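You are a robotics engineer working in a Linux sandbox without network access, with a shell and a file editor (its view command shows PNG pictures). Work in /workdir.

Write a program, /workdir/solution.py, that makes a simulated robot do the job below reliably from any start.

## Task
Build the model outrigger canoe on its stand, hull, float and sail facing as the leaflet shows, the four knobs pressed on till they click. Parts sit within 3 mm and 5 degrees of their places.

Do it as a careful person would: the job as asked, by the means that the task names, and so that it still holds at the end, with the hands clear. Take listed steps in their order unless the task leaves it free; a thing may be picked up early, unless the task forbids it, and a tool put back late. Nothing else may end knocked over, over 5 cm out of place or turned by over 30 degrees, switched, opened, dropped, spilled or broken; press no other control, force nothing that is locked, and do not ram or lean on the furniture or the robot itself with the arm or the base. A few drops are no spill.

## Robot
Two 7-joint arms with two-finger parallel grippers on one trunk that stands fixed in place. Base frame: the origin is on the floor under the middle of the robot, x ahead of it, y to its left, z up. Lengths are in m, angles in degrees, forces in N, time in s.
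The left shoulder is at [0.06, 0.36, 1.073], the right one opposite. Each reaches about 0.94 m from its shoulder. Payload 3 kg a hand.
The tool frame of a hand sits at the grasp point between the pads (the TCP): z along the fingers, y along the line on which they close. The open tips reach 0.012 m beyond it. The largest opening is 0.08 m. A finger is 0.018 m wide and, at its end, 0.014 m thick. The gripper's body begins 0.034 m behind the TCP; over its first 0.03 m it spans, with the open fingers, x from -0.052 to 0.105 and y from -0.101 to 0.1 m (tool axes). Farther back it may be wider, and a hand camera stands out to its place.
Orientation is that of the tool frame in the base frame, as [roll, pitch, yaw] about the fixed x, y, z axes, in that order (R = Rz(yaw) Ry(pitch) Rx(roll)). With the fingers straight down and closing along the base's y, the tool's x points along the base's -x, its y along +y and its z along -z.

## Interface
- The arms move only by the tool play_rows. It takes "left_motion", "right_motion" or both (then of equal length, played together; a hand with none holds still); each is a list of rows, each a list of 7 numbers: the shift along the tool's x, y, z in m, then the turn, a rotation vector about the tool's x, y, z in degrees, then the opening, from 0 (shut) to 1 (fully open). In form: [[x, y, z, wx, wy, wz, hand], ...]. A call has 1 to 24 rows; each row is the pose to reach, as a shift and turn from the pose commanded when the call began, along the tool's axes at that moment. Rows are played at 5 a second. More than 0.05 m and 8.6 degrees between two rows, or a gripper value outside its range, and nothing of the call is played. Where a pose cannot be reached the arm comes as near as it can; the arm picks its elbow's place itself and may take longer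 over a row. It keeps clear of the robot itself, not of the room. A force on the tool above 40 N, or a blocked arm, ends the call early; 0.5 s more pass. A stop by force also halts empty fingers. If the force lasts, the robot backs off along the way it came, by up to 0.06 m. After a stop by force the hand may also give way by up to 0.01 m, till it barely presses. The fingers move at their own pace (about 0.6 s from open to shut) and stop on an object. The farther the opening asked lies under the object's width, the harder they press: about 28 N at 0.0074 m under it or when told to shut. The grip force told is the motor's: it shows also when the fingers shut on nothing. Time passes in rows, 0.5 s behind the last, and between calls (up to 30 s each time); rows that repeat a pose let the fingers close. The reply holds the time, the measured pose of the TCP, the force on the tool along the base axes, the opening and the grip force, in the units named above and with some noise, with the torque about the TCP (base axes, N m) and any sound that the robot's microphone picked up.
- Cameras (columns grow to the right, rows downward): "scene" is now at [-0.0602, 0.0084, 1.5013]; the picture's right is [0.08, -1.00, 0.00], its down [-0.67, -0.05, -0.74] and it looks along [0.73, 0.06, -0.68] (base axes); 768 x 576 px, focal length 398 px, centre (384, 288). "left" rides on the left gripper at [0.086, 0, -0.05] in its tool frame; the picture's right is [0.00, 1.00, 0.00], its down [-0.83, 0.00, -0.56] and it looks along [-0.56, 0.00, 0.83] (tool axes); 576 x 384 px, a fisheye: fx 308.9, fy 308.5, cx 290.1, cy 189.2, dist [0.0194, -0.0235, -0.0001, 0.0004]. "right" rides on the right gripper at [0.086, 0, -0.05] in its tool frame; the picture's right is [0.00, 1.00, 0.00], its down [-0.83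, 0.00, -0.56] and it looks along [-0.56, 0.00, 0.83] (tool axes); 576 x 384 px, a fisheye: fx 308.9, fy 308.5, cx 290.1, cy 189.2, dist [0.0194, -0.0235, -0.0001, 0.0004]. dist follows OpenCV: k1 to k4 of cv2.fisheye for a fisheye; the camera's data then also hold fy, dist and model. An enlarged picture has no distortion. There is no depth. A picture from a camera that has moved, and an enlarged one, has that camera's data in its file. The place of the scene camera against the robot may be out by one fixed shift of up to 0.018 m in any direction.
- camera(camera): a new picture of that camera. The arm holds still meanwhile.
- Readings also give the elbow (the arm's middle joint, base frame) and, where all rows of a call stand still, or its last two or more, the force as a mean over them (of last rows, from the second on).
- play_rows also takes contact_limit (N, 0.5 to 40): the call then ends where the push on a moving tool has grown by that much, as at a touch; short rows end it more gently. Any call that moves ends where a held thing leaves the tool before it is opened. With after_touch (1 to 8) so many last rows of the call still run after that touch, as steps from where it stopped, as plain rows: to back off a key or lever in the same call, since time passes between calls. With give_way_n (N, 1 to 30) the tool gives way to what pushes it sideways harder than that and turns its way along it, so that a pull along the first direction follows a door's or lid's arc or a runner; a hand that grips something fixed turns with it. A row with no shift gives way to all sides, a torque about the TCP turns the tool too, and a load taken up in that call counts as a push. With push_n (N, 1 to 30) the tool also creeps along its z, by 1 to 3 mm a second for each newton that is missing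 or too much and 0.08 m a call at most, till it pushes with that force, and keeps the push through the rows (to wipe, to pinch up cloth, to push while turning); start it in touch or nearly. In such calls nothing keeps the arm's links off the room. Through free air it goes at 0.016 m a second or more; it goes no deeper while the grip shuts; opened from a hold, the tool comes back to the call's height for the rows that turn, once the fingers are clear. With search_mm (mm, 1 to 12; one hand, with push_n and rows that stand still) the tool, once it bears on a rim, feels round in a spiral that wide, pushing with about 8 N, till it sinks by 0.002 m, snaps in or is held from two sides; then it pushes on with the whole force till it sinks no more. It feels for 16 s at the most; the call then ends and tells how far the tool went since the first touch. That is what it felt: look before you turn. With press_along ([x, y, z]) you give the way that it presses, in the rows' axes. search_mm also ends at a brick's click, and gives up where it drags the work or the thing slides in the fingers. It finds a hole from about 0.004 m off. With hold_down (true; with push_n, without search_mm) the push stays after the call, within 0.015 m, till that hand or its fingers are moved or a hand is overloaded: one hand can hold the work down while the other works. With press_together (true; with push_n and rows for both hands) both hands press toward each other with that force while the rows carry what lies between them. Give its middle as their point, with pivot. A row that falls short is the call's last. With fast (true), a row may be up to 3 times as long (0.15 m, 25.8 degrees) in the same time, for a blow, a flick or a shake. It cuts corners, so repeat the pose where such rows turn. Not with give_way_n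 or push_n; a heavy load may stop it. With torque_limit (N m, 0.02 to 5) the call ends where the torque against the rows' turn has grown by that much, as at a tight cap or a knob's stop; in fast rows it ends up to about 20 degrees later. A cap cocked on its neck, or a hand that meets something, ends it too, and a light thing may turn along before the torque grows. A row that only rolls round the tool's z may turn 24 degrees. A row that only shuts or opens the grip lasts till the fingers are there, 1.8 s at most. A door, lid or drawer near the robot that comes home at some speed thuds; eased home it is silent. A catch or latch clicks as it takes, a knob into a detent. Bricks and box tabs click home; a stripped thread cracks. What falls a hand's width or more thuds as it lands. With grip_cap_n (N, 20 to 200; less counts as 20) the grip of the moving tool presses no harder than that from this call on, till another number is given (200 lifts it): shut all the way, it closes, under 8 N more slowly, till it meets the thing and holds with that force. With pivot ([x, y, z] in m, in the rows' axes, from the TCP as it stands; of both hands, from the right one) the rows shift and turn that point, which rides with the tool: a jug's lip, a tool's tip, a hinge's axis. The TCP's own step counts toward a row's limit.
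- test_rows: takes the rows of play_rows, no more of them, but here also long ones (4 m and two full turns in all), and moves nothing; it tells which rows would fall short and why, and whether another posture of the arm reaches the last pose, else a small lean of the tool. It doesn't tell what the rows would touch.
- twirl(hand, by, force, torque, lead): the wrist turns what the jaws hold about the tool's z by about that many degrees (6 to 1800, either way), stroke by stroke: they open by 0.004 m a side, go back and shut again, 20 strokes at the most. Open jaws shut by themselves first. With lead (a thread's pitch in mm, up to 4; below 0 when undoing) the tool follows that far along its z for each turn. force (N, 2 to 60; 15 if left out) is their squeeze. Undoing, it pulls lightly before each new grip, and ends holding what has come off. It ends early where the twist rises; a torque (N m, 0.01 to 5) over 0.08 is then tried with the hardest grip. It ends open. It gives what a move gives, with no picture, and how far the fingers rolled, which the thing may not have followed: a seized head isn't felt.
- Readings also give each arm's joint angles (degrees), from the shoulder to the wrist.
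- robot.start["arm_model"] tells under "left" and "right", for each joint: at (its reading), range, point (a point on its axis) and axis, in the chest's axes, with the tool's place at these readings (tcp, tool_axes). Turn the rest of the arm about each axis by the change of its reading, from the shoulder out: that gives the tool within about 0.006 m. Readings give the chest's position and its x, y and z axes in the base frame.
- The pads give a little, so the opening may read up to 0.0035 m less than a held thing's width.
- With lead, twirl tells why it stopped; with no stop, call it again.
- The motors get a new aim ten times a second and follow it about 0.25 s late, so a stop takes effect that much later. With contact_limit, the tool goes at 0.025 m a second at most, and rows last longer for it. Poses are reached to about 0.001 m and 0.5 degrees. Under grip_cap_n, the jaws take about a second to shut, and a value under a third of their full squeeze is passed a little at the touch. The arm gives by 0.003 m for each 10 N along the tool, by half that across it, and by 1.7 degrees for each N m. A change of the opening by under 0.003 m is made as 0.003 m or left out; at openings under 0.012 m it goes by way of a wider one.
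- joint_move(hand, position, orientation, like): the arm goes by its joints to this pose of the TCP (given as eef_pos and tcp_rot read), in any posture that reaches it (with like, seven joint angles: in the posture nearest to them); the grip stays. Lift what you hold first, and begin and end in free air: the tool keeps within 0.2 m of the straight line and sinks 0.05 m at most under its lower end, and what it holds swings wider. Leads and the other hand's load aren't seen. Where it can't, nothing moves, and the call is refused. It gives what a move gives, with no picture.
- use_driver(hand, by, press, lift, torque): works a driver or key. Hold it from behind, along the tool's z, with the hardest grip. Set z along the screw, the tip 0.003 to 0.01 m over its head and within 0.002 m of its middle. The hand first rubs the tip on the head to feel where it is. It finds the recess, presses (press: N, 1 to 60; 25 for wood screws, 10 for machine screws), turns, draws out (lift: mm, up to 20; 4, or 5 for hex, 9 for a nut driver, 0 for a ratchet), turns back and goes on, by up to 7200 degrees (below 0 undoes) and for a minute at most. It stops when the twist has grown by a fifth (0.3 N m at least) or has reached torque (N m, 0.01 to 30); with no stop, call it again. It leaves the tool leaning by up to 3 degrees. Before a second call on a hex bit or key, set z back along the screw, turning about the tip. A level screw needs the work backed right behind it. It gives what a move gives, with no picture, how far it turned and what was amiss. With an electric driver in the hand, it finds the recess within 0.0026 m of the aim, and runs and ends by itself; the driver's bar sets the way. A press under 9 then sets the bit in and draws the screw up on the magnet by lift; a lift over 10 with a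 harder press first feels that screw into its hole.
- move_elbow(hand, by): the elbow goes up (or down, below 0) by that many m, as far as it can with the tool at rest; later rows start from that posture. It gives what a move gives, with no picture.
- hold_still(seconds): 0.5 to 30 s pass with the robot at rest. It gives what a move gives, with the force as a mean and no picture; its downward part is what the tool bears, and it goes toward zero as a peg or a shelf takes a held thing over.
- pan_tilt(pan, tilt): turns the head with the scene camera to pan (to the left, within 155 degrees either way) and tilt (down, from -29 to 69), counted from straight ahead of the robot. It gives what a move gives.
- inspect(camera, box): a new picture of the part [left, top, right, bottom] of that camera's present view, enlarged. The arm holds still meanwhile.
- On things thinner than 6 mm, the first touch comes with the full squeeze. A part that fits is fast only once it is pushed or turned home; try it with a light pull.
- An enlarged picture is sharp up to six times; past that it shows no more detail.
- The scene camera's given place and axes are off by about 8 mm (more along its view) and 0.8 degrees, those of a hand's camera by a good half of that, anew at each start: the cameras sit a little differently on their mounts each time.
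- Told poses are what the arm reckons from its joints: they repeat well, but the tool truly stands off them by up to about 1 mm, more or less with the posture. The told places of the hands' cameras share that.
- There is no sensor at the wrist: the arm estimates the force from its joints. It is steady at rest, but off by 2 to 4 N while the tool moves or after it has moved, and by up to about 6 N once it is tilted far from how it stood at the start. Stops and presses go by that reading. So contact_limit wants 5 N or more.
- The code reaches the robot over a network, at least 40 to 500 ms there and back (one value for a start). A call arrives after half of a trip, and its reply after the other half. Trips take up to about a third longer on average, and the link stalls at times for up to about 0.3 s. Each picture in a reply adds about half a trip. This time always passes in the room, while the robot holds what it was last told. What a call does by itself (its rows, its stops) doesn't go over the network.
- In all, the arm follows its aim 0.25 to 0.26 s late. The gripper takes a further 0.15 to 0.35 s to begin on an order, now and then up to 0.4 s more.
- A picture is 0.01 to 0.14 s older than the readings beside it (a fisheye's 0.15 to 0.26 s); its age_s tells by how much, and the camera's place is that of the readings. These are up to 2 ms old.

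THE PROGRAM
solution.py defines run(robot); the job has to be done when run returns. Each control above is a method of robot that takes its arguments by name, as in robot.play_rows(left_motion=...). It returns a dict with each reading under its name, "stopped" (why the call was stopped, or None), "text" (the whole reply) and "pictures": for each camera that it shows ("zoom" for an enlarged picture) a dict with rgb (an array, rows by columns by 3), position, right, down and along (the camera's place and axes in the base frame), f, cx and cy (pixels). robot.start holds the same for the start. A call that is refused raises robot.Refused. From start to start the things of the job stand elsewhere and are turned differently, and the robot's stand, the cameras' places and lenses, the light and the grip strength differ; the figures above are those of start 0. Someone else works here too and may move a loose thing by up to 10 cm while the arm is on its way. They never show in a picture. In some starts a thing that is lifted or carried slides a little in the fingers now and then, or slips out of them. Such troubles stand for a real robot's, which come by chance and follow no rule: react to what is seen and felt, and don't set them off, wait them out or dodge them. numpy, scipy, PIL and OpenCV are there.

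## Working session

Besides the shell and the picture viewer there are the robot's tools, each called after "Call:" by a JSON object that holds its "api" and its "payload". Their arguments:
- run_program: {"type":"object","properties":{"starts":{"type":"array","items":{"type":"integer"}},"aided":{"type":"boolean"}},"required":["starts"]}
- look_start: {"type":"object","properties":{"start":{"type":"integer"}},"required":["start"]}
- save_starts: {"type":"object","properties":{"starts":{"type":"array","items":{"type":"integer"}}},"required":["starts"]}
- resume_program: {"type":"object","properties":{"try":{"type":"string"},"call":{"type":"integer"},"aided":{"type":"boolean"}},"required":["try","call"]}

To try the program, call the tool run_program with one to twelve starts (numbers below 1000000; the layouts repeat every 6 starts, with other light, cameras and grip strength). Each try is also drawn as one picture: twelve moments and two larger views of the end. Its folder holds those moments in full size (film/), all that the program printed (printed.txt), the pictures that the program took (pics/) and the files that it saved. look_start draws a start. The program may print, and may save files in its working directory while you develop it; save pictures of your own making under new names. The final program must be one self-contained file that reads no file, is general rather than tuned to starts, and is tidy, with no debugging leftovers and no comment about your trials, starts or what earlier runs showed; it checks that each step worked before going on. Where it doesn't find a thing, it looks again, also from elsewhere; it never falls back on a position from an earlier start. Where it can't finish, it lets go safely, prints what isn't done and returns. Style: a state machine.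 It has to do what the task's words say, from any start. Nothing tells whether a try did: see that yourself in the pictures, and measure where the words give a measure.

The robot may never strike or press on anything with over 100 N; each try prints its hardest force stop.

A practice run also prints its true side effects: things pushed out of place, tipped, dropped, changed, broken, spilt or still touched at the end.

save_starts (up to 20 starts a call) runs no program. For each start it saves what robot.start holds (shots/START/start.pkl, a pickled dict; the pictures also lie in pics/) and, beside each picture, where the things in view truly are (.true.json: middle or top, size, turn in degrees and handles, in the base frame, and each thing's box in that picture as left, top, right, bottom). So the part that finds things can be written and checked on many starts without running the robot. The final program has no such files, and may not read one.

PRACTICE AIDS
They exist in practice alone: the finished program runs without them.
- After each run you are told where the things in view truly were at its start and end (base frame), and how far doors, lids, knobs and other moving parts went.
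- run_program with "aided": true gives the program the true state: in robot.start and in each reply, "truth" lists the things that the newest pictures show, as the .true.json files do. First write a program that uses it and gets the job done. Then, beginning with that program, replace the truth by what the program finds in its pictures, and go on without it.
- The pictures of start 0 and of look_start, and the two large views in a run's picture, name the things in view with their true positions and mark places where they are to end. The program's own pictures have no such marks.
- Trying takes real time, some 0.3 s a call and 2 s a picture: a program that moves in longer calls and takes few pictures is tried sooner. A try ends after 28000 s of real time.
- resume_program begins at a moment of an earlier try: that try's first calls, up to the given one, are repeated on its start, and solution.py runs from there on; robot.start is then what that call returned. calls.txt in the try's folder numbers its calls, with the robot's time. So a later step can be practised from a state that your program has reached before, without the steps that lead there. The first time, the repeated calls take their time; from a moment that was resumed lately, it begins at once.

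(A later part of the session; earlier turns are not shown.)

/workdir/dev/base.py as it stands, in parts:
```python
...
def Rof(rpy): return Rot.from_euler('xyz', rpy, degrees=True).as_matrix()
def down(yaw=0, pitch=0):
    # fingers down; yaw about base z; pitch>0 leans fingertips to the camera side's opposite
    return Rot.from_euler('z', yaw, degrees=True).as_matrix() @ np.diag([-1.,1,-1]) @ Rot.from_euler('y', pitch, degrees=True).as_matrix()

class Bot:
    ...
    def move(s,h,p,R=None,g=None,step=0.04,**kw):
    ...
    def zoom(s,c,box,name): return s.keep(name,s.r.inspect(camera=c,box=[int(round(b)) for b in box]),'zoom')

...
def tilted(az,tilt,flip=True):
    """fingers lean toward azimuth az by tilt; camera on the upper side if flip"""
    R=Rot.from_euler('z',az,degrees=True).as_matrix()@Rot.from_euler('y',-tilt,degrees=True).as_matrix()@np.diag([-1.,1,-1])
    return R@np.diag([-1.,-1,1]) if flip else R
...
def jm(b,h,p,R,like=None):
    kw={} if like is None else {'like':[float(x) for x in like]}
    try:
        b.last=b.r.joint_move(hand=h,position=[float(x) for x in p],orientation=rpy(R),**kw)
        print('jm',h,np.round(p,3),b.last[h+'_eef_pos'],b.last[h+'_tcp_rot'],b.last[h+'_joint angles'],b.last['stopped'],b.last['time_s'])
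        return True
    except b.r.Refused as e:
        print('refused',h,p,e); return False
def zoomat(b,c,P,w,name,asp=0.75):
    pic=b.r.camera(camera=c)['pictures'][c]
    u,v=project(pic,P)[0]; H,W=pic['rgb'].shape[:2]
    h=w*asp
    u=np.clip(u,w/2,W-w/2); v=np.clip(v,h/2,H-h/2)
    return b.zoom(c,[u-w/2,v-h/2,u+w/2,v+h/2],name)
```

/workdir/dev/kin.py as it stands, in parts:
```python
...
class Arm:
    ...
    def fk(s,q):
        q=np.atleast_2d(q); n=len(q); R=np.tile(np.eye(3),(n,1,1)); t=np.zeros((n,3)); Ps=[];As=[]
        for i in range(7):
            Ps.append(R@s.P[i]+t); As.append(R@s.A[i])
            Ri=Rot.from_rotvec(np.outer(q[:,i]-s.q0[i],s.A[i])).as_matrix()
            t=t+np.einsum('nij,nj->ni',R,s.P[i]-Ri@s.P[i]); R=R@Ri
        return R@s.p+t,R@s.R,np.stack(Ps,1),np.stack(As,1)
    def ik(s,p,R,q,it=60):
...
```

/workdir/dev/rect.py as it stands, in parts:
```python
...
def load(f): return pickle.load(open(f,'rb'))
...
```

View /workdir/pics/m.png

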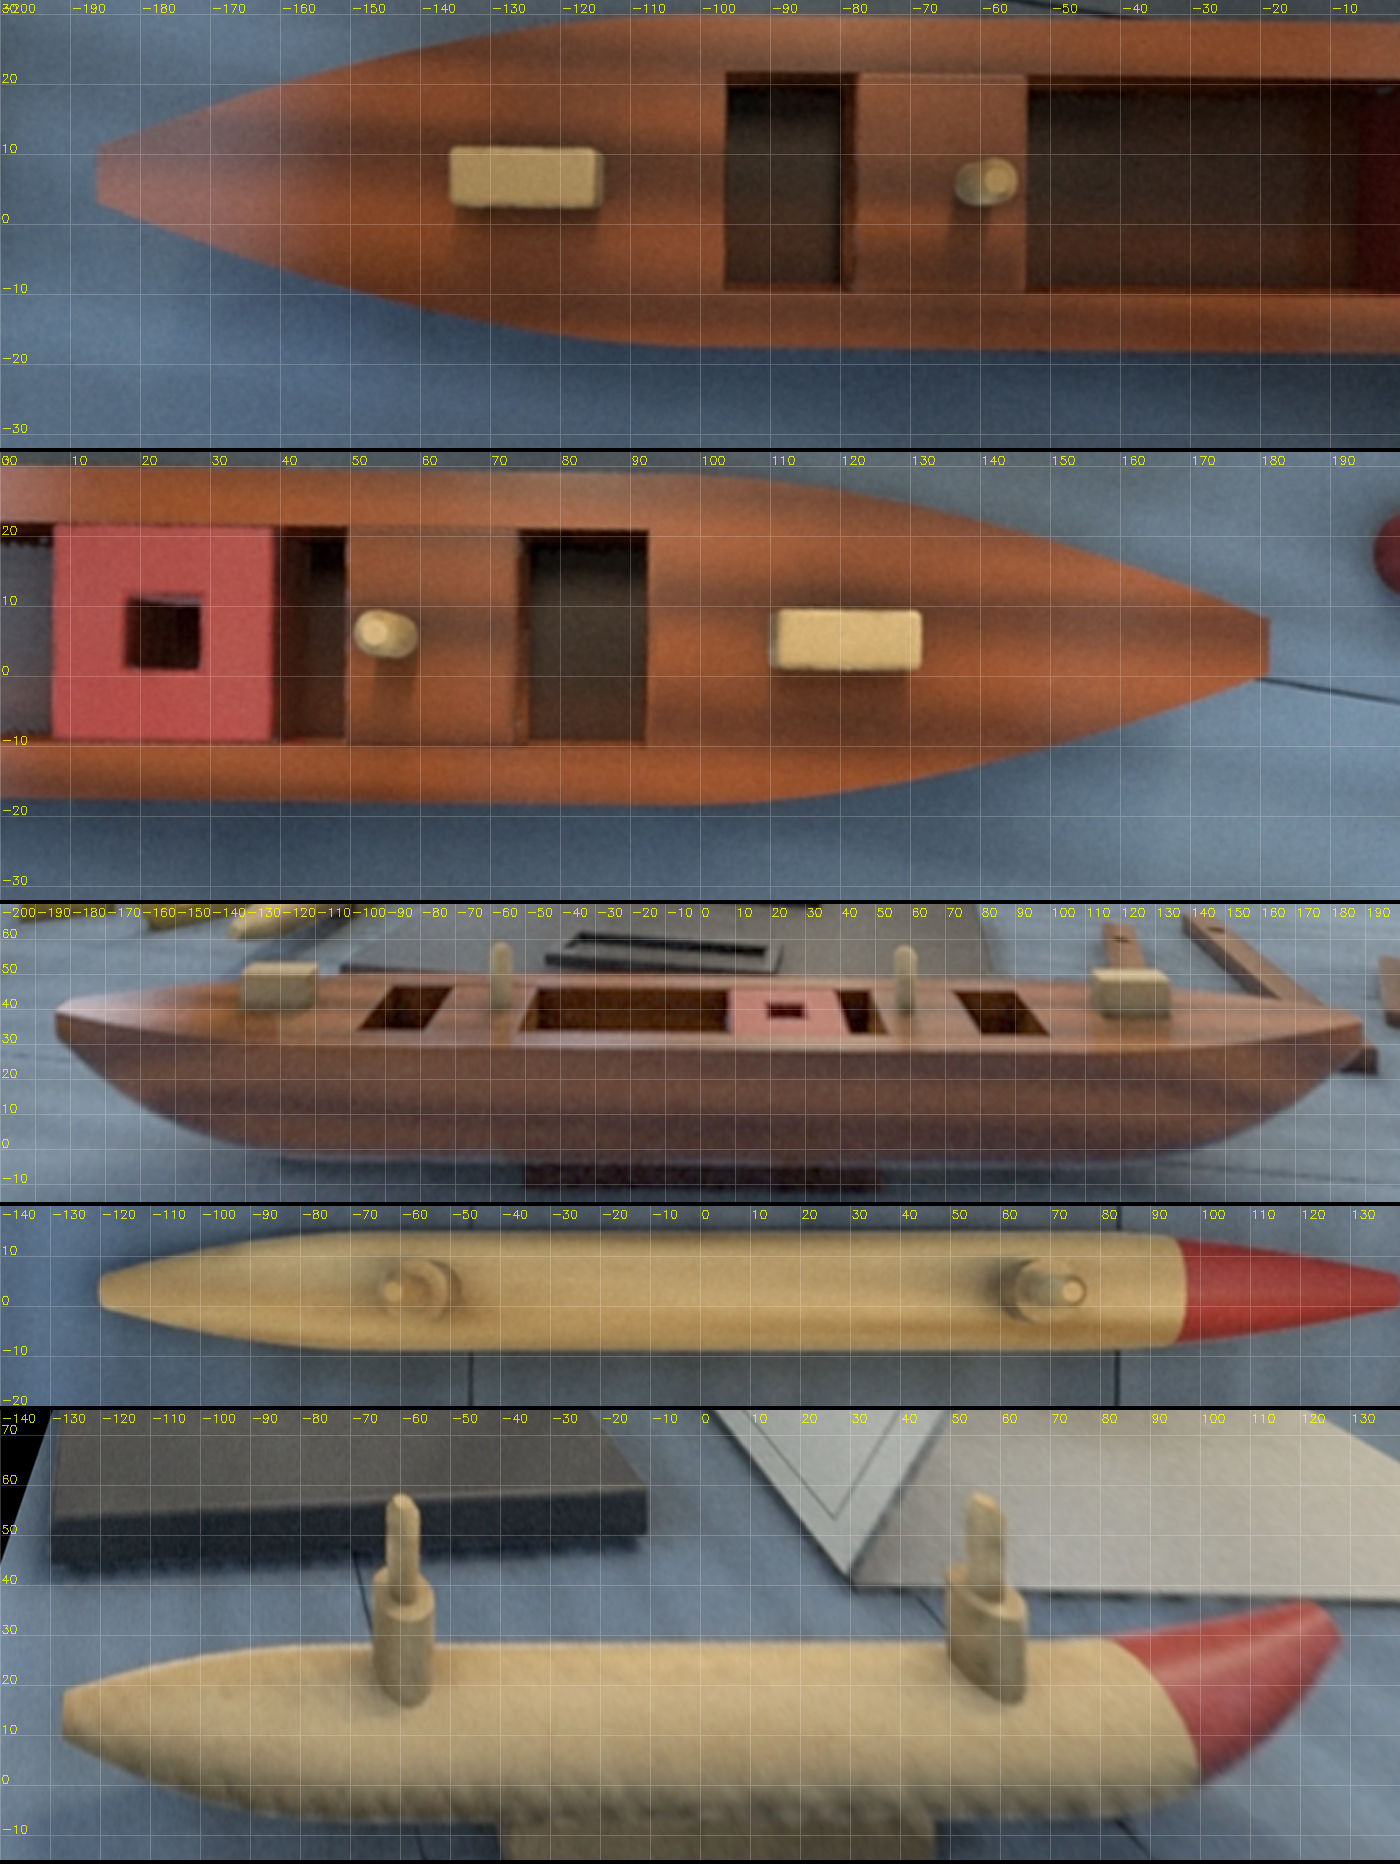

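View /workdir/pics/m2.png

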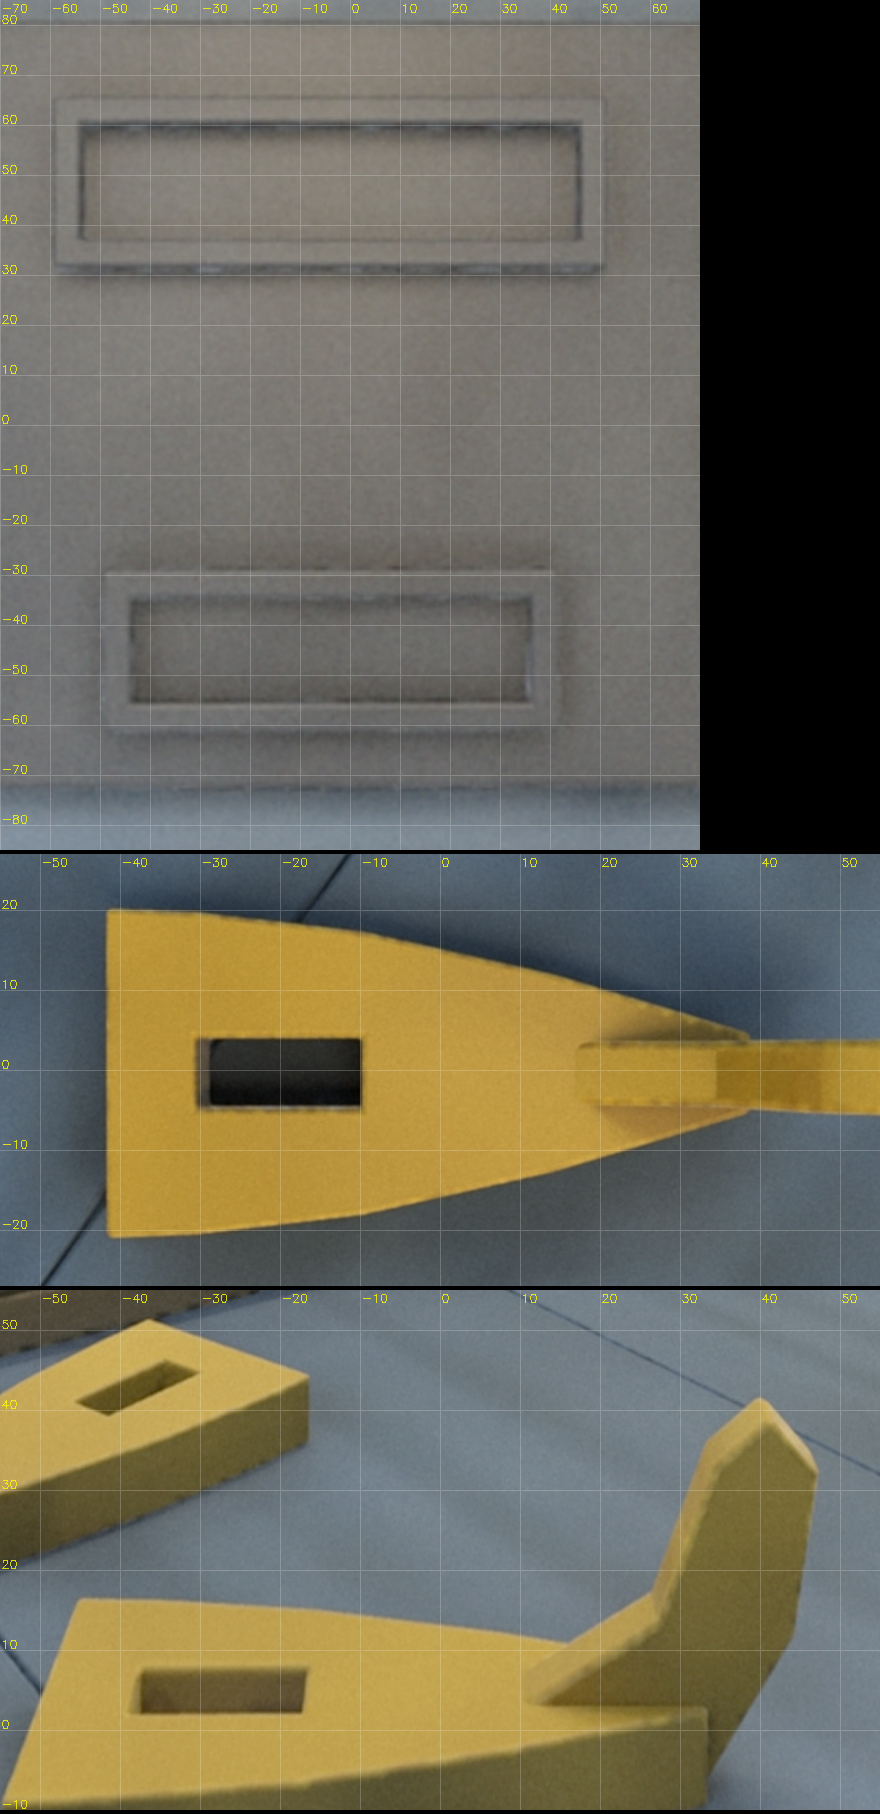

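```bash
cd /workdir; python3 - <<'EOF'
import sys,glob; sys.path.insert(0,'/workdir/dev')
from rect import *
np.set_printoptions(precision=4,suppress=True,linewidth=200)
for f in sorted(glob.glob('runs/006_start0/*.pkl')):
    p=load(f); n=p['name']
    h='right' if n in('boom_top','knob_side','sail_side','holder') else 'left'
    r=p['read']; R=Rof(r[h+'_tcp_rot']); t=np.array(r[h+'_eef_pos'])
    C=np.c_[p['right'],p['down'],p['along']]
    print(n.ljust(10),h[0],R.T@(p['position']-t),R.T@p['along'],R.T@p['right'],p['f'],p['cx'],p['cy'],p.get('fy'))
for s in range(6):
    r=load(f'shots/{s}/start.pkl')
    for h in('left','right'):
        p=r['pictures'][h];R=Rof(r[h+'_tcp_rot']); t=np.array(r[h+'_eef_pos'])
        print(s,h[0],R.T@(p['position']-t),R.T@p['along'],R.T@p['right'],p['f'],p['cx'],p['cy'])
EOF
cat runs/006_start0/pics/004_zoom.json; ls runs/006_start0/pics | head -20
```

```text
boom_top   r [ 0.0869  0.002  -0.0509] [-0.5626  0.0003  0.8267] [-0.0011  1.0001 -0.0012] 828.1 288.2 288.3 None
cover_obl  l [ 0.0869  0.0012 -0.0512] [-0.5621 -0.0025  0.8271] [-0.0041  1.0001  0.0003] 1139.9 288.0 288.6 None
cover_top  l [ 0.0865 -0.0019 -0.0505] [-0.5632  0.0022  0.8263] [ 0.0009  1.     -0.0021] 933.5 288.2 288.4 None
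float_obl  l [ 0.0877  0.0008 -0.0507] [-0.5624 -0.0012  0.8268] [-0.0025  1.     -0.0003] 498.7 288.0 288.3 None
float_top  l [ 0.0865 -0.0017 -0.0507] [-0.5624  0.0004  0.8269] [-0.0003  1.     -0.0008] 498.7 288.0 288.3 None
holder     r [ 0.0851 -0.0006 -0.0508] [-0.562   0.0011  0.8272] [ 0.0012  1.     -0.0006] 1062.8 288.0 288.5 None
hull_side  l [ 0.0856  0.0011 -0.0504] [-0.5604 -0.0002  0.8282] [-0.      1.      0.0002] 350.5 288.0 288.2 None
hull_top   l [ 0.0866 -0.0015 -0.0506] [-0.5623  0.0011  0.8269] [ 0.0006  1.     -0.001 ] 350.5 288.0 288.2 None
hull_topL  l [ 0.0865 -0.0014 -0.0506] [-0.5625  0.0004  0.8268] [-0.0013  1.     -0.0012] 498.7 288.0 288.3 None
hull_topR  l [ 0.0861 -0.0017 -0.0502] [-0.5615  0.0009  0.8275] [ 0.0003  1.     -0.0009] 498.7 288.0 288.3 None
knob_side  r [ 0.0853 -0.0008 -0.0508] [-0.5608 -0.0007  0.828 ] [-0.0008  1.      0.0003] 1139.9 288.0 288.6 None
sail_side  r [ 0.0857 -0.0009 -0.0509] [-0.5613 -0.0019  0.8276] [-0.0009  1.0001  0.0017] 667.3 288.1 288.4 None
seat_end   l [ 0.0859  0.0013 -0.0506] [-0.5615 -0.0013  0.8276] [-0.001  1.     0.001] 1581.9 288.2 288.9 None
seat_side  l [ 0.0876  0.0003 -0.0519] [-0.5629 -0.0011  0.8266] [-0.0005  1.      0.001 ] 1581.9 288.2 288.9 None
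seat_top   l [ 0.0865 -0.0026 -0.051 ] [-0.5624  0.0018  0.8269] [ 0.0003  1.     -0.002 ] 1447.0 288.1 288.8 None
stand_obl  l [ 0.0859  0.0019 -0.0504] [-0.5618 -0.0015  0.8274] [-0.0022  1.      0.0004] 454.6 288.1 288.2 None
stand_top  l [ 0.0855 -0.002  -0.0512] [-0.5608  0.0011  0.8279] [ 0.0004  1.     -0.0011] 454.6 288.1 288.2 None
0 l [ 0.0858  0.0014 -0.0506] [-0.5619 -0.0009  0.8272] [-0.001   1.      0.0005] 308.9 290.1 189.2
0 r [ 0.0855 -0.0008 -0.0512] [-0.5614 -0.0004  0.8275] [-0.0002  1.      0.0004] 308.9 290.1 189.2
1 l [ 0.0856  0.0013 -0.0506] [-0.5621  0.0009  0.8271] [ 0.0007  1.     -0.0006] 308.9 290.1 189.2
1 r [ 0.086  -0.0012 -0.0511] [-0.5612  0.0002  0.8277] [-0.0006  1.     -0.0006] 308.9 290.1 189.2
2 l [ 0.0856  0.0014 -0.0507] [-0.5623  0.      0.8269] [0.0001 1.     0.0001] 308.9 290.1 189.2
2 r [ 0.0858 -0.0009 -0.0511] [-0.5624  0.0003  0.8269] [ 0.0003  1.     -0.0001] 308.9 290.1 189.2
3 l [ 0.085   0.0007 -0.0506] [-0.5617  0.0015  0.8273] [ 0.0014  1.     -0.0009] 308.9 290.1 189.2
3 r [ 0.086  -0.0009 -0.0509] [-0.561   0.0009  0.8277] [ 0.0005  1.     -0.0007] 308.9 290.1 189.2
4 l [ 0.0861  0.0016 -0.0503] [-0.5607 -0.      0.8281] [-0.0016  1.     -0.0011] 308.9 290.1 189.2
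4 r [ 0.0853 -0.001  -0.051 ] [-0.5611 -0.0004  0.8277] [-0.002   1.     -0.0008] 308.9 290.1 189.2
5 l [ 0.0871  0.0004 -0.0506] [-0.5626 -0.0012  0.8268] [-0.0005  1.      0.0011] 308.9 290.1 189.2
5 r [ 0.0854  0.0006 -0.0508] [-0.563  -0.001   0.8265] [-0.0002  1.      0.001 ] 308.9 290.1 189.2
{"position": [0.6425, 0.062, 1.1158], "right": [-0.0006, -1.0, -0.0032], "down": [-1.0, 0.0006, 0.0003], "along": [-0.0003, 0.0032, -1.0], "f": 350.5, "cx": 288.0, "cy": 288.2, "age_s": 0.237}000_left.json
000_left.png
000_right.json
000_right.png
000_scene.json
000_scene.png
004_zoom.json
004_zoom.png
006_zoom.json
006_zoom.png
009_zoom.json
009_zoom.png
011_zoom.json
011_zoom.png
014_zoom.json
014_zoom.png
016_zoom.json
016_zoom.png
019_zoom.json
019_zoom.png
```

```bash
mkdir -p /workdir/src && cd /workdir && cat > src/10_geometry.py <<'EOF'
import itertools
from dataclasses import dataclass, field

import cv2
import numpy as np
from scipy.spatial import ConvexHull, cKDTree
from scipy.spatial.transform import Rotation

MM = 0.001
DEG = np.pi / 180
UP = np.array([0.0, 0.0, 1.0])


# ---------------------------------------------------------------- geometry

def turn(axis, degrees):
    """Rotation matrix about the axis 'x', 'y' or 'z'."""
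    return Rotation.from_euler(axis, degrees, degrees=True).as_matrix()


def frame(position=(0, 0, 0), rotation=np.eye(3)):
    pose = np.eye(4)
    pose[:3, :3], pose[:3, 3] = rotation, position
    return pose


def flat(x, y, z, yaw=0.0):
    return frame((x, y, z), turn('z', yaw))


def inverse(pose):
    return frame(-pose[:3, :3].T @ pose[:3, 3], pose[:3, :3].T)


def carry(pose, points):
    return np.asarray(points) @ pose[:3, :3].T + pose[:3, 3]


def shifted(pose, shift):
    return frame(pose[:3, 3] + shift, pose[:3, :3])


def raised(pose, height):
    return shifted(pose, UP * height)


def rotvec(rotation):
    return Rotation.from_matrix(rotation).as_rotvec()


def nudged(pose, step):
    """The pose shifted by step[:3] and turned about its own origin by step[3:]."""
    return frame(pose[:3, 3] + step[:3], Rotation.from_rotvec(step[3:]).as_matrix() @ pose[:3, :3])


def difference(pose, origin):
    """The step that nudges origin onto pose."""
    return np.r_[pose[:3, 3] - origin[:3, 3], rotvec(pose[:3, :3] @ origin[:3, :3].T)]


def apart(a, b):
    """Distance and angle (degrees) between two poses."""
    step = difference(a, b)
    return np.linalg.norm(step[:3]), np.linalg.norm(step[3:]) / DEG


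def between(a, b, share):
    return nudged(a, difference(b, a) * share)


def yaw_of(pose):
    return np.arctan2(pose[1, 0], pose[0, 0]) / DEG


def lean_of(pose):
    return np.arccos(np.clip(pose[2, 2], -1, 1)) / DEG


def unit(vectors):
    return vectors / (np.linalg.norm(vectors, axis=-1, keepdims=True) + 1e-12)


EOF
cat > src/20_shapes.py <<'EOF'
# ------------------------------------------------------------------ shapes

class Shape:
    """A rigid shape made of lofted solids and rims of holes. It is described in mm."""

    def __init__(self):
        self.blocks, self.quads, self.lines, self.patches = [], [], [], []

    def loft(self, rings, colour, convex=True, crease=32, drawn=True):
        rings = np.array(rings, float) * MM
        ahead = np.roll(rings, -1, 1)
        centres = rings.mean(1, keepdims=True)
        sides = unit(np.cross(ahead[1:] - rings[:-1], rings[1:] - ahead[:-1]))
        outward = (rings + ahead) / 2 - centres
        sides *= np.sign(np.sum(sides * (outward[1:] + outward[:-1])))
        caps = []
        for end, inner in ((0, 1), (-1, -2)):
            normal = unit(np.cross(rings[end] - centres[end], ahead[end] - centres[end]).sum(0))
            normal *= np.sign(normal @ (centres[end] - centres[inner])[0])
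            caps.append(np.broadcast_to(normal, (1, *rings.shape[1:])))
            self.quads += [(a, b, centres[end, 0], centres[end, 0]) for a, b in zip(rings[end], ahead[end])]
        self.quads += zip(*(c.reshape(-1, 3) for c in (rings[:-1], ahead[:-1], ahead[1:], rings[1:])))
        faces = np.concatenate([caps[0], sides, caps[1]])
        solid = len(self.blocks)
        if drawn:
            self._add_lines(rings, ahead, faces[:-1], faces[1:], crease, solid)
            self._add_lines(rings[:-1], rings[1:], sides, np.roll(sides, 1, 1), crease, solid)
        pieces = [rings] if convex else [rings[i:i + 2] for i in range(len(rings) - 1)]
        self.blocks += [(piece.reshape(-1, 3), colour, solid) for piece in pieces]
        return solid

    def _add_lines(self, start, end, left, right, crease, solid):
        start, end, left, right = (a.reshape(-1, 3) for a in (start, end, left, right))
        sharp = np.sum(left * right, 1) <= np.cos(crease * DEG)
        self.lines.append(np.c_[start, end, left, right, sharp, np.full(len(start), solid)])

    def prism(self, outline, low, high, colour, **options):
        return self.loft([[(x, y, z) for x, y in outline] for z in (low, high)], colour, **options)

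    def box(self, x, y, z, colour, **options):
        return self.prism(rectangle(x, y), *z, colour, **options)

    def lathe(self, x, y, profile, colour, sides=20, **options):
        return self.loft([[(a, b, z) for a, b in circle(x, y, r, sides)] for z, r in profile], colour, **options)

    def rim(self, ring, normal, solid, colour=None):
        """The outline of a hole or of a coloured patch in a flat face."""
        ring = np.array(ring, float) * MM
        normals = np.broadcast_to(np.array(normal, float), ring.shape)
        self._add_lines(ring, np.roll(ring, -1, 0), normals, normals, 0, solid)
        self.patches.append((ring, normals[0], colour))

    def finish(self):
        self.lines = np.concatenate(self.lines) if self.lines else np.zeros((0, 14))
        self.corners = np.concatenate([block[0] for block in self.blocks])
        self.low, self.high = self.corners.min(0), self.corners.max(0)
        self.middle = (self.low + self.high) / 2
        self.radius = np.linalg.norm(self.corners - self.middle, axis=1).max()
        self.planes = [np.unique(ConvexHull(block[0]).equations.round(5), axis=0) for block in self.blocks]
        self._cloud = None
        return self

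    @property
    def cloud(self):
        """Points some 3 mm apart all over the surface."""
        if self._cloud is None:
            points = []
            for a, b, c, d in self.quads:
                u = np.linspace(0, 1, 2 + int(np.linalg.norm(b - a) / (3 * MM)))[:, None, None]
                v = np.linspace(0, 1, 2 + int(np.linalg.norm(d - a) / (3 * MM)))[None, :, None]
                points.append(((a + u * (b - a)) * (1 - v) + (d + u * (c - d)) * v).reshape(-1, 3))
            points = np.concatenate(points)
            self._cloud = points[np.unique(np.round(points / (2.5 * MM)), axis=0, return_index=True)[1]]
        return self._cloud

    def hides(self, eye, points, solids):
        """Which points lie behind this shape. A point isn't hidden by the solid that it belongs to."""
        rays = points - eye
        reach = 1 - 0.3 * MM / np.linalg.norm(rays, axis=1)
        hidden = np.zeros(len(points), bool)
        for (corners, _, solid), planes in zip(self.blocks, self.planes):
            centre = corners.mean(0) - eye
            size = np.linalg.norm(corners - eye - centre, axis=1).max()
            near = np.linalg.norm(np.cross(unit(rays), centre), axis=1) < size
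            index = np.flatnonzero(near & ~hidden & (solids != solid))
            rate = rays[index] @ planes[:, :3].T
            rate[np.abs(rate) < 1e-12] = 1e-12
            crossing = -(planes[:, :3] @ eye + planes[:, 3] + 0.03 * MM) / rate
            enter = np.where(rate < 0, crossing, 0).max(1, initial=0)
            leave = np.where(rate > 0, crossing, 1).min(1, initial=1)
            hidden[index] = enter < np.minimum(leave, reach[index])
        return hidden


def rectangle(x, y):
    return [(x[0], y[0]), (x[1], y[0]), (x[1], y[1]), (x[0], y[1])]


def circle(x, y, radius, sides=20):
    angles = np.arange(sides) * 2 * np.pi / sides
    return list(zip(x + radius * np.cos(angles), y + radius * np.sin(angles)))


def at_height(outline, z):
    return [(x, y, z) for x, y in outline]


def span(size, middle=0.0):
    return middle - size / 2, middle + size / 2


EOF
cat > dev/pmodels.py <<'EOF'
# parametric models, for measuring
P0=dict(
 st_h=14,st_top=23,st_L=260,st_W=160,hc_y=45,hc_l=101.5,hc_w=24,hc_ol=111.5,hc_ow=34,fc_y=-50,fc_l=81.5,fc_w=22,fc_ol=91.5,fc_ow=32,
 h_deck=44,h_w=24,h_x1=100,h_x2=125,h_w2=21.5,h_x3=145,h_w3=17.5,h_x4=165,h_w4=11.5,h_x5=185,h_w5=4,h_bot=10,h_b2=11,h_b3=14,h_b4=22,h_b5=36,h_e=0.7,
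 hk_l=100,hk_w=23,peg_x=125,peg_l=20,peg_w=8,peg_top=54,pin_x=58,pin_r=3,pin_top=64,pin_z1=61,pin_r2=1.8,
 in_w=31,sp0=77,sp1=96,hold=52,ms0=9,ms1=41,ms_x=25,ms_w=11,
 f_r=12,f_z=22,f_rz=12,f_x1=-70,f_x2=-90,f_r2=10.5,f_x3=-110,f_r3=6.5,f_x4=-125,f_r4=2.8,f_x5=70,f_x6=90,f_r6=10.7,f_z6=23,f_x7=110,f_r7=6.5,f_z7=29,f_x8=125,f_r8=2.8,f_z8=37,
 fk_l=80,fk_w=21,fp_r=6,fp_top=44,fpin_x=58,fpin_top=64,fpin_z1=61,
 c_h=12,c_x0=-48,c_w0=21,c_x1=-36,c_w1=20.5,c_x2=-15,c_w2=18,c_x3=10,c_w3=12.2,c_x4=35,c_w4=5,cs_x=-25.5,cs_l=21.2,cs_w=9.2,
 pr_w=8,pr_x0=13,pr_x1=29,pr_z1=24,pr_x2=35,pr_z2=42,pr_x3=42,pr_z3=47,pr_x4=48,pr_z4=40,pr_x5=45,pr_z5=20,pr_x6=35,pr_z6=4,
 s_l=48,s_w=22,s_top=19,s_z=10,sp_l=30.5,sp_w=18.5,
 b_l=145,b_w=14,b_h=10,b_x=47.5,b_r=3.6,
 k_r=8,k_z=11,k_top=15,k_r2=5,k_hole=3,
 m_L=70,m_h=8,m_l=46,m_top=33,m_s=12,
 pad_x=9,pad_t=8.5,pad_z0=-6,pad_z1=12,fin_t=14,fin_z0=-6,fin_z1=11.5,fin_x=8.8,
)
def pmodels(P,names=None):
    globals().update(P); M={}
    want=lambda n: names is None or n in names
    if want('stand'):
        s=Shape(); s.box(span(st_L),span(st_W),(0,st_h),'dark')
        for y,l,w,ol,ow in((hc_y,hc_l,hc_w,hc_ol,hc_ow),(fc_y,fc_l,fc_w,fc_ol,fc_ow)):
            i=s.box(span(ol),span(ow,y),(st_h,st_top),'dark'); s.rim(at_height(rectangle(span(l),span(w,y)),st_top),UP,i)
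        M['stand']=s
    if want('hull'):
        s=Shape(); st=[(h_x1,h_w,h_bot),(h_x2,h_w2,h_b2),(h_x3,h_w3,h_b3),(h_x4,h_w4,h_b4),(h_x5,h_w5,h_b5)]
        st=[(-x,w,b) for x,w,b in st[::-1]]+st; a=np.linspace(0,np.pi,13)
        i=s.loft([[(x,w*np.sign(np.cos(t))*abs(np.cos(t))**h_e,h_deck-(h_deck-b)*abs(np.sin(t))**h_e) for t in a] for x,w,b in st],'brown',crease=45)
        for x in((-sp1,-sp0),(sp0,sp1),(-hold,ms0),(ms1,hold)): s.rim(at_height(rectangle(x,span(in_w)),h_deck),UP,i)
        s.rim(at_height(rectangle(span(ms_w,ms_x),span(ms_w)),h_deck),UP,i)
        s.box(span(hk_l),span(hk_w),(0,16),'brown')
        for e in(-1,1):
            s.box(span(peg_l,e*peg_x),span(peg_w),(h_deck,peg_top),'tan')
            s.lathe(e*pin_x,0,[(h_deck,pin_r),(pin_z1,pin_r),(pin_top,pin_r2)],'tan',crease=50)
        M['hull']=s
    if want('float'):
        s=Shape(); st=[(f_x4,f_r4,f_z),(f_x3,f_r3,f_z),(f_x2,f_r2,f_z),(f_x1,f_r,f_z),(f_x5,f_r,f_z),(f_x6,f_r6,f_z6),(f_x7,f_r7,f_z7),(f_x8,f_r8,f_z8)]
        s.loft([[(x,y,z+c*f_rz/f_r) for y,c in circle(0,0,r)] for x,r,z in st],'tan',convex=False,crease=50)
        s.box(span(fk_l),span(fk_w),(0,16),'tan')
        for e in(-1,1):
            s.lathe(e*fpin_x,0,[(28,fp_r),(fp_top,fp_r)],'tan')
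            s.lathe(e*fpin_x,0,[(fp_top,pin_r),(fpin_z1,pin_r),(fpin_top,pin_r2)],'tan',crease=50)
        M['float']=s
    if want('cover'):
        s=Shape(); side=[(c_x0,c_w0),(c_x1,c_w1),(c_x2,c_w2),(c_x3,c_w3),(c_x4,c_w4)]
        i=s.prism(side+[(x,-y) for x,y in side[::-1]],0,c_h,'yellow')
        s.rim(at_height(rectangle(span(cs_l,cs_x),span(cs_w)),c_h),UP,i)
        s.loft([[(a[0],-pr_w/2,a[1]),(b[0],-pr_w/2,b[1]),(b[0],pr_w/2,b[1]),(a[0],pr_w/2,a[1])] for a,b in
           [((pr_x0,c_h),(pr_x6,pr_z6)),((pr_x1,pr_z1),(pr_x5,pr_z5)),((pr_x2,pr_z2),(pr_x4,pr_z4)),((pr_x3,pr_z3),(pr_x3+.1,pr_z3-.1))]],'yellow',convex=False)
        M['cover']=s
    if want('seat'):
        s=Shape(); s.box(span(s_w),span(s_l),(s_z,s_top),'teal'); s.box(span(sp_w),span(sp_l),(0,s_z),'teal'); M['seat']=s
    if want('boom'):
        s=Shape(); i=s.box(span(b_l),span(b_w),(0,b_h),'brown')
        for e in(-1,1):
            s.rim(at_height(circle(e*b_x,0,b_r),b_h),UP,i); s.rim(at_height(circle(e*b_x,0,b_r),0),-UP,i)
        M['boom']=s
    if want('knob'):
        s=Shape(); i=s.lathe(0,0,[(0,k_r),(k_z,k_r),(k_top,k_r2)],'red'); s.rim(at_height(circle(0,0,k_hole),0),-UP,i); M['knob']=s
    if want('holder'):
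        s=Shape(); s.box(span(m_L),span(m_L),(0,m_h),'brown'); i=s.box(span(m_l),span(m_l),(m_h,m_top),'brown')
        s.rim(at_height(rectangle(span(m_s),span(m_s)),m_top),UP,i); M['holder']=s
    for s in M.values(): s.finish()
    return M
EOF
cat > src/40_fit.py <<'EOF'
# ----------------------------------------------------- fitting shapes to edges

class View:
    """An undistorted picture and the pose of its camera (x right, y down, z along)."""

    def __init__(self, picture, pose=None):
        self.rgb = picture['rgb']
        self.f = picture['f']
        self.centre = np.array([picture['cx'], picture['cy']]) - 0.5
        self.size = np.array(self.rgb.shape[1::-1])
        self.pose = told_pose(picture) if pose is None else pose
        self.covers = []
        soft = np.sqrt(cv2.GaussianBlur(self.rgb.astype(np.float32), (0, 0), 0.9) + 4)
        self.features = soft @ np.array([[0.5, 1.2, 0.6], [0.5, -1.2, 0.6], [0.5, 0, -1.2]], np.float32)

    def project(self, points):
        local = (points - self.pose[:3, 3]) @ self.pose[:3, :3]
        return self.centre + self.f * local[..., :2] / np.maximum(local[..., 2:], 1e-3)

    def rays(self, pixels):
        local = (np.atleast_2d(pixels) - self.centre) / self.f
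        return np.c_[local, np.ones(len(local))] @ self.pose[:3, :3].T

    def onto_height(self, pixels, z):
        rays = self.rays(pixels)
        return self.pose[:3, 3] + rays * (z - self.pose[2, 3]) / rays[:, 2:]

    def inside(self, pixels, margin=3):
        return np.all((pixels > margin) & (pixels < self.size - 1 - margin), -1)

    def hidden(self, points, scene, owner=None, solids=None):
        """Which points lie behind one of the (shape, pose) pairs; solids belong to the pair owner."""
        eye, none = self.pose[:3, 3], np.full(len(points), -1)
        hidden = np.zeros(len(points), bool)
        rays = unit(points - eye)
        for pair in scene + self.covers:
            shape, back = pair[0], inverse(pair[1])
            off_ray = np.linalg.norm(np.cross(rays, carry(pair[1], shape.middle) - eye), axis=1)
            index = np.flatnonzero((off_ray < shape.radius) & ~hidden)
            if len(index):
                own = solids if pair is owner else none
                hidden[index] = shape.hides(carry(back, eye), carry(back, points[index]), own[index])
        return hidden


def told_pose(picture):
    axes = np.column_stack([picture['right'], picture['down'], picture['along']])
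    return frame(picture['position'], Rotation.from_matrix(axes).as_matrix())


class Outline:
    """Points on the edges of one shape that a view shows, with the picture's contrast across them."""

    def __init__(self, view, shape, pose, scene, reach, spacing=5):
        self.view, self.reach = view, reach
        lines = shape.lines
        eye = carry(inverse(pose), view.pose[:3, 3])
        toward = unit(eye - (lines[:, 0:3] + lines[:, 3:6]) / 2)
        left, right = (np.sum(lines[:, i:i + 3] * toward, 1) for i in (6, 9))
        shown = (left * right < 0) | ((lines[:, 12] > 0) & (np.maximum(left, right) > 0.1))
        ends = view.project(carry(pose, lines[:, :6].reshape(-1, 2, 3)))
        length = np.linalg.norm(ends[:, 1] - ends[:, 0], axis=1)
        counts = np.where(shown & (length > 0.7) & (length < 6000), np.maximum(1, length // spacing), 0).astype(int)
        line = np.repeat(np.arange(len(lines)), counts)
        share = (np.arange(len(line)) - np.repeat(np.cumsum(counts) - counts, counts) + 0.5) / counts[line]
        local = lines[line, 0:3] + share[:, None] * (lines[line, 3:6] - lines[line, 0:3])
        points = carry(pose, local)
        keep = view.inside(view.project(points))
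        own = (shape, pose)
        keep[keep] = ~view.hidden(points[keep], scene + [own], own, lines[line[keep], 13])
        self.line, self.share, self.local = line[keep], share[keep], local[keep]
        self.weight = np.minimum(1, length / np.maximum(counts, 1) / spacing)[self.line]
        self.pixels = view.project(points[keep])
        along = unit(ends[self.line, 1] - ends[self.line, 0])
        self.normal = along[:, ::-1] * [1, -1]
        self.offsets = np.arange(-reach - 1, reach + 1.25, 0.5)
        self.contrast = self._contrast(along) if len(self.line) else np.zeros((0, len(self.offsets)))

    def _contrast(self, along):
        steps = np.r_[self.offsets[0] - [1, 0.5], self.offsets, self.offsets[-1] + [0.5, 1]]
        across = self.pixels[:, None] + steps[None, :, None] * self.normal[:, None]
        profile = 0
        for slide in (-2, 0, 2):
            grid = (across + slide * (along * self.weight[:, None])[:, None]).astype(np.float32)
            profile = profile + cv2.remap(self.view.features, grid, None, cv2.INTER_LINEAR,
                                          borderMode=cv2.BORDER_REPLICATE)
        return np.linalg.norm(profile[:, 4:] - profile[:, :-4], axis=2) / 6

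    def peaks(self):
        """Per point and offset: the exact offset of a contrast peak there, and how clear it is (0 to 1)."""
        before, here, after = self.contrast[:, :-2], self.contrast[:, 1:-1], self.contrast[:, 2:]
        peak = (here > before) & (here >= after)
        fine = 0.25 * (after - before) / np.maximum(2 * here - before - after, 1e-6)
        floor = 0.03 + 2.5 * np.median(self.contrast) if self.contrast.size else 1
        return self.offsets[1:-1] + np.clip(fine, -0.25, 0.25), peak * here ** 2 / (here ** 2 + floor ** 2)

    def slopes(self, pose):
        """How a nudge of the pose moves each point across its edge, in pixels."""
        view = self.view
        points = carry(pose, self.local)
        local = (points - view.pose[:3, 3]) @ view.pose[:3, :3]
        depth = local[:, 2:]
        by_shift = np.c_[self.normal, -np.sum(self.normal * local[:, :2], 1, keepdims=True) / depth]
        by_shift = (view.f * by_shift / depth) @ view.pose[:3, :3].T
        return np.c_[by_shift, np.cross(points - pose[:3, 3], by_shift)]


EOF
cat > dev/lib.py <<'EOF'
import pickle, glob, os, sys
from PIL import Image
def _load(*names):
    for n in names:
        exec(compile(open(n).read(),n,'exec'),globals())
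def load(f): return pickle.load(open(f,'rb'))
_load('/workdir/src/10_geometry.py','/workdir/src/20_shapes.py','/workdir/src/40_fit.py','/workdir/dev/pmodels.py')
np.set_printoptions(precision=3,suppress=True,linewidth=200)
def draw(view,scene,k=1,im=None):
    if im is None: im=cv2.resize(view.rgb,None,fx=k,fy=k,interpolation=cv2.INTER_CUBIC)
    for pr in scene:
        o=Outline(view,pr[0],pr[1],[q for q in scene if q is not pr],2,spacing=4)
        for u,v in (o.pixels+0.5)*k-0.5: cv2.circle(im,(int(round(u*16)),int(round(v*16))),10,(0,255,0),-1,cv2.LINE_AA,4)
    return im
def grid(ims,cols,f):
    w=max(i.shape[1] for i in ims); h=max(i.shape[0] for i in ims)
    W=np.zeros((h*((len(ims)+cols-1)//cols),w*cols,3),np.uint8)
    for k,i in enumerate(ims): W[(k//cols)*h:(k//cols)*h+i.shape[0],(k%cols)*w:(k%cols)*w+i.shape[1]]=i
    Image.fromarray(W).save(f)
EOF
python3 - <<'EOF'
import sys,time; sys.path.insert(0,'/workdir/dev')
from lib import *
t=time.time(); M=pmodels(P0); print(time.time()-t)
T=0.74
scene=[(M['stand'],flat(.804,.092,T,-93)),(M['hull'],flat(.643,.061,T,-81)),(M['float'],flat(.865,.28,T,0)),(M['cover'],flat(.842,.444,T,35)),(M['seat'],flat(.606,.308,T,-85))]
t=time.time()
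ims=[draw(View(load(f'runs/006_start0/{n}.pkl')),scene) for n in ['hull_top','hull_side','float_obl','cover_obl']]
print(time.time()-t)
grid(ims,2,'pics/m.png')
EOF
```

```text
0.015557289123535156
0.0870058536529541
```

View /workdir/pics/m.png

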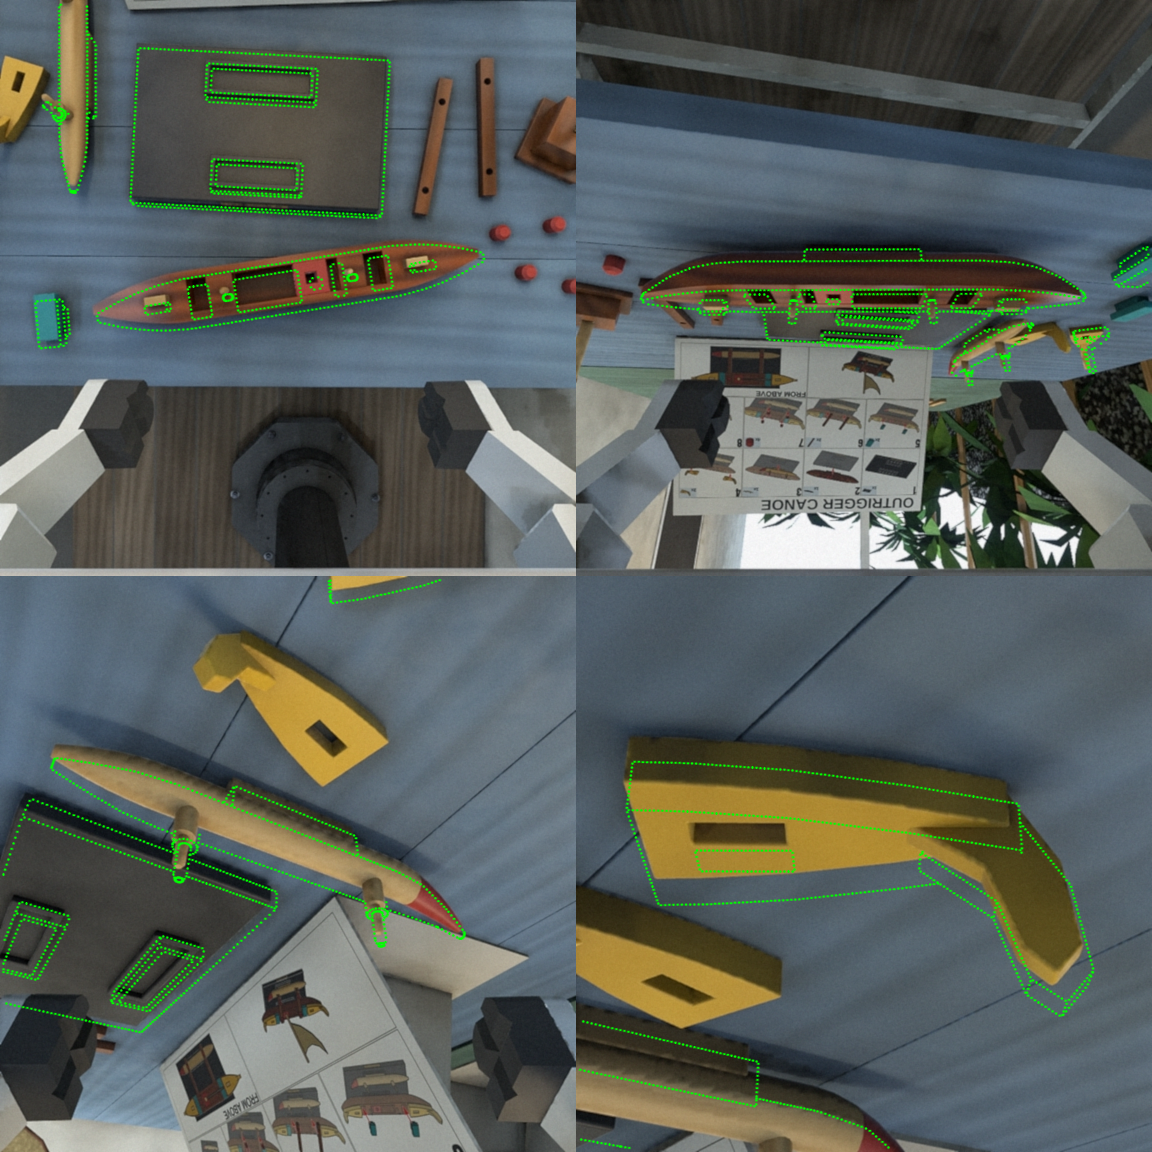

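```bash
cd /workdir; cat > dev/explore_common.py <<'EOF'

CAMP=np.array([0.086,0,-0.05])
GR=np.array([[x,y,z] for x,y,z in [(0,.055,.012),(0,-.055,.012),(.025,.1,-.034),(-.025,.1,-.034),(.025,-.1,-.034),(-.025,-.1,-.034),(.105,0,-.04),(-.052,0,-.045),(.105,0,-.08),(.03,.1,-.1),(-.03,.1,-.1),(.03,-.1,-.1),(-.03,-.1,-.1)]])
class X:
    def __init__(s,robot):
        s.b=Bot(robot); s.arms={h:Arm(robot.start,h) for h in('left','right')}
    def solve(s,h,p,R):
        q0=np.radians(s.b.last[h+'_joint angles']); best=None
        sg=-1 if h=='left' else 1
        for j7 in (q0[6],-2.6,-1.2,0.3,1.5):
            qq=np.array([sg*np.arctan2(p[1]+sg*0.36,p[0]-0.06),0.4,0,1.9,0,0.8,j7])
            q,e=s.arms[h].ik(p,R,qq); P=s.arms[h].fk(q)[2][0]
            if e[0]>1e-4 or P[:,1].min()<-0.47 or P[3:,2].min()<0.9: continue
            c=np.abs(q[0]-q0).sum()
            if best is None or c<best[1]: best=(q[0],c)
        return None if best is None else best[0]
    def go(s,h,p,R):
        q=s.solve(h,np.array(p),R)
        if q is None: print('no ik',h,p); return False
        return jm(s.b,h,p,R,np.degrees(q))
    def view(s,h,T,dist,az,lean,w,name,flip=True,up=0):
        R=tilted(az,lean+34-up if flip else lean-34+up,flip)
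        a=np.radians(34+up*(-1 if flip else 1)*0); 
        al=R@np.array([-0.56,0,0.83]); p=np.array(T)-al*dist-R@CAMP
        G=GR@R.T+p
        if G[:,2].min()<0.82 or (G[:,0].max()>0.93 and abs(p[1])<0.33): print('unsafe',name,G[:,2].min(),G[:,0].max()); return
        cur=s.b.pose(h)
        if cur[0][2]<0.93: s.b.move(h,cur[0]+[-0.02,0,0.95-cur[0][2]])
        if s.go(h,p+[0,0,max(0,0.95-p[2])],R):
            if p[2]<0.95: s.b.move(h,p,R)
            s.b.zoom(h,[290-w/2,189-w/2,290+w/2,189+w/2],h[0]+'_'+name)
    def fingers(s,h):
        p,R=s.b.pose(h)
        for g in (0,0.25,0.6,1):
            s.b.move(h,p,R,g=g); s.b.move(h,p,R,g=g)
            w=90+170*g
            s.b.zoom(h,[290-w,250,290+w,384],h[0]+'_fing%d'%(g*100))
EOF
cat dev/base.py dev/kin.py dev/explore_common.py > solution.py; cat >> solution.py <<'EOF'

def run(robot):
    x=X(robot); b=x.b; view=x.view
    b.move('right',[0.40,-0.33,1.1],down())
    ex=np.array([np.cos(np.radians(-81)),np.sin(np.radians(-81)),0]); H=np.array([0.643,0.061,0.78])
    for i,k in enumerate((-0.13,-0.04,0.05,0.13)):
        view('left',H+ex*k,0.19,9,0,210,'hullT%d'%i)
        view('left',H+ex*k,0.2,9,62,210,'hullS%d'%i,False)
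    view('left',H,0.2,-81,50,210,'hullE0',False)
    view('left',H-ex*0.16-[0,0,.015],0.22,-75,66,150,'hullE1',False)
    view('left',H,0.25,189,30,300,'hullB',False) 
    S=np.array([0.804,0.092,0.76])
    view('left',S,0.27,0,0,320,'standT')
    view('left',S-[.05,0,0],0.2,0,0,210,'standT1')
    view('left',S+[.045,0,0],0.2,0,15,210,'standT2')
    view('left',S,0.24,0,50,280,'standS0',False)
    view('left',S,0.24,-60,45,280,'standS1',False)
    view('left',S,0.24,40,45,280,'standS2',False)
    F=np.array([0.865,0.28,0.77])
    view('left',F,0.27,0,0,300,'floatT')
    view('left',F-[.05,0,0],0.22,-70,55,220,'floatS0',False)
    view('left',F+[.05,0,0],0.22,-50,55,220,'floatS1',False)
    view('left',F,0.28,60,55,260,'floatS2',False)
    view('left',F-[.06,0,0],0.22,0,62,160,'floatE',False)
    C=np.array([0.842,0.444,0.755])
    view('left',C,0.19,10,0,180,'coverT')
    view('left',C,0.22,-55,60,160,'coverS0',False)
    view('left',C,0.22,30,55,160,'coverS1',False)
    view('left',[.826,.35,.755],0.22,-17,55,160,'coverS2',False)
    view('left',[.826,.35,.755],0.22,60,55,160,'coverS3',False)
    E=np.array([0.606,0.308,0.75])
    view('left',E,0.18,0,0,130,'seatT')
    view('left',E,0.22,-85,65,110,'seatS0',False)
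    view('left',E,0.22,5,65,110,'seatS1',False)
    view('left',E,0.22,-40,60,110,'seatS2',False)
    x.go('left',[0.62,0.33,0.95],tilted(0,-25,False)); x.fingers('left')
    x.go('left',[0.45,0.45,1.1],down())
    view('right',[0.8,-0.12,0.75],0.3,20,10,200,'boomT')
    view('right',[0.79,-0.1,0.75],0.22,0,55,200,'boomS0',False)
    view('right',[0.79,-0.1,0.75],0.22,40,50,220,'boomS1',False)
    view('right',[0.67,-0.2,0.75],0.22,0,62,170,'knobS0',False)
    view('right',[0.67,-0.2,0.75],0.22,-60,55,170,'knobS1',False)
    view('right',[0.67,-0.2,0.75],0.22,0,0,170,'knobT')
    view('right',H+ex*0.1,0.2,9,0,260,'hullT')
    view('right',H+ex*0.1,0.22,60,55,260,'hullS0',False)
    view('right',H+ex*0.1,0.22,9,60,260,'hullS1',False)
    view('right',S,0.27,30,20,320,'standT')
    view('right',[0.796,-0.229,0.76],0.22,0,50,160,'holder',False)
    x.go('right',[0.62,-0.3,0.95],tilted(0,-25,False)); x.fingers('right')
    # knob from below
    R=down(0); K=np.array([0.641,-0.245,0.755])
    x.go('right',K+[0,0,0.12],R); b.move('right',K+[0,0,0.12],R,g=0.4); b.move('right',K,R,step=0.02); b.move('right',K,R,g=0); b.move('right',K,R,g=0)
    b.zoom('right',[210,240,370,384],'r_heldknob')
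    b.move('right',K+[-0.05,0,0.3],R)
    R2=tilted(60,85,True); P=np.array([0.62,-0.1,1.05]); x.go('right',P,R2)
    R3=tilted(-120,60,False); al=R3@np.array([-0.56,0,0.83])
    x.go('left',P-al*0.2-R3@CAMP,R3); zoomat(b,'left',P,90,'l_knobunder',1)
    x.go('left',[0.45,0.45,1.1],down())
    x.go('right',K+[0,0,0.15],R); b.move('right',K,R,step=0.02); b.move('right',K,R,g=0.5); b.move('right',K,R,g=0.5); b.move('right',K+[-0.05,0,0.3],R)
    # sail
    R=down(-25); M=np.array([0.7975,-0.2297,0.948])
    x.go('right',M+[0,0,0.08],R); b.zoom('right',[110,20,470,380],'r_sailabove')
    x.go('right',[0.45,-0.3,1.1],down())
    b.last=robot.pan_tilt(pan=-12,tilt=38)
    zoomat(b,'scene',[0.83,-0.24,0.86],160,'s_sail')
    view('left',[0.83,-0.24,0.86],0.45,-75,75,220,'sailS',False)
EOF
```

```text
(no output)
```

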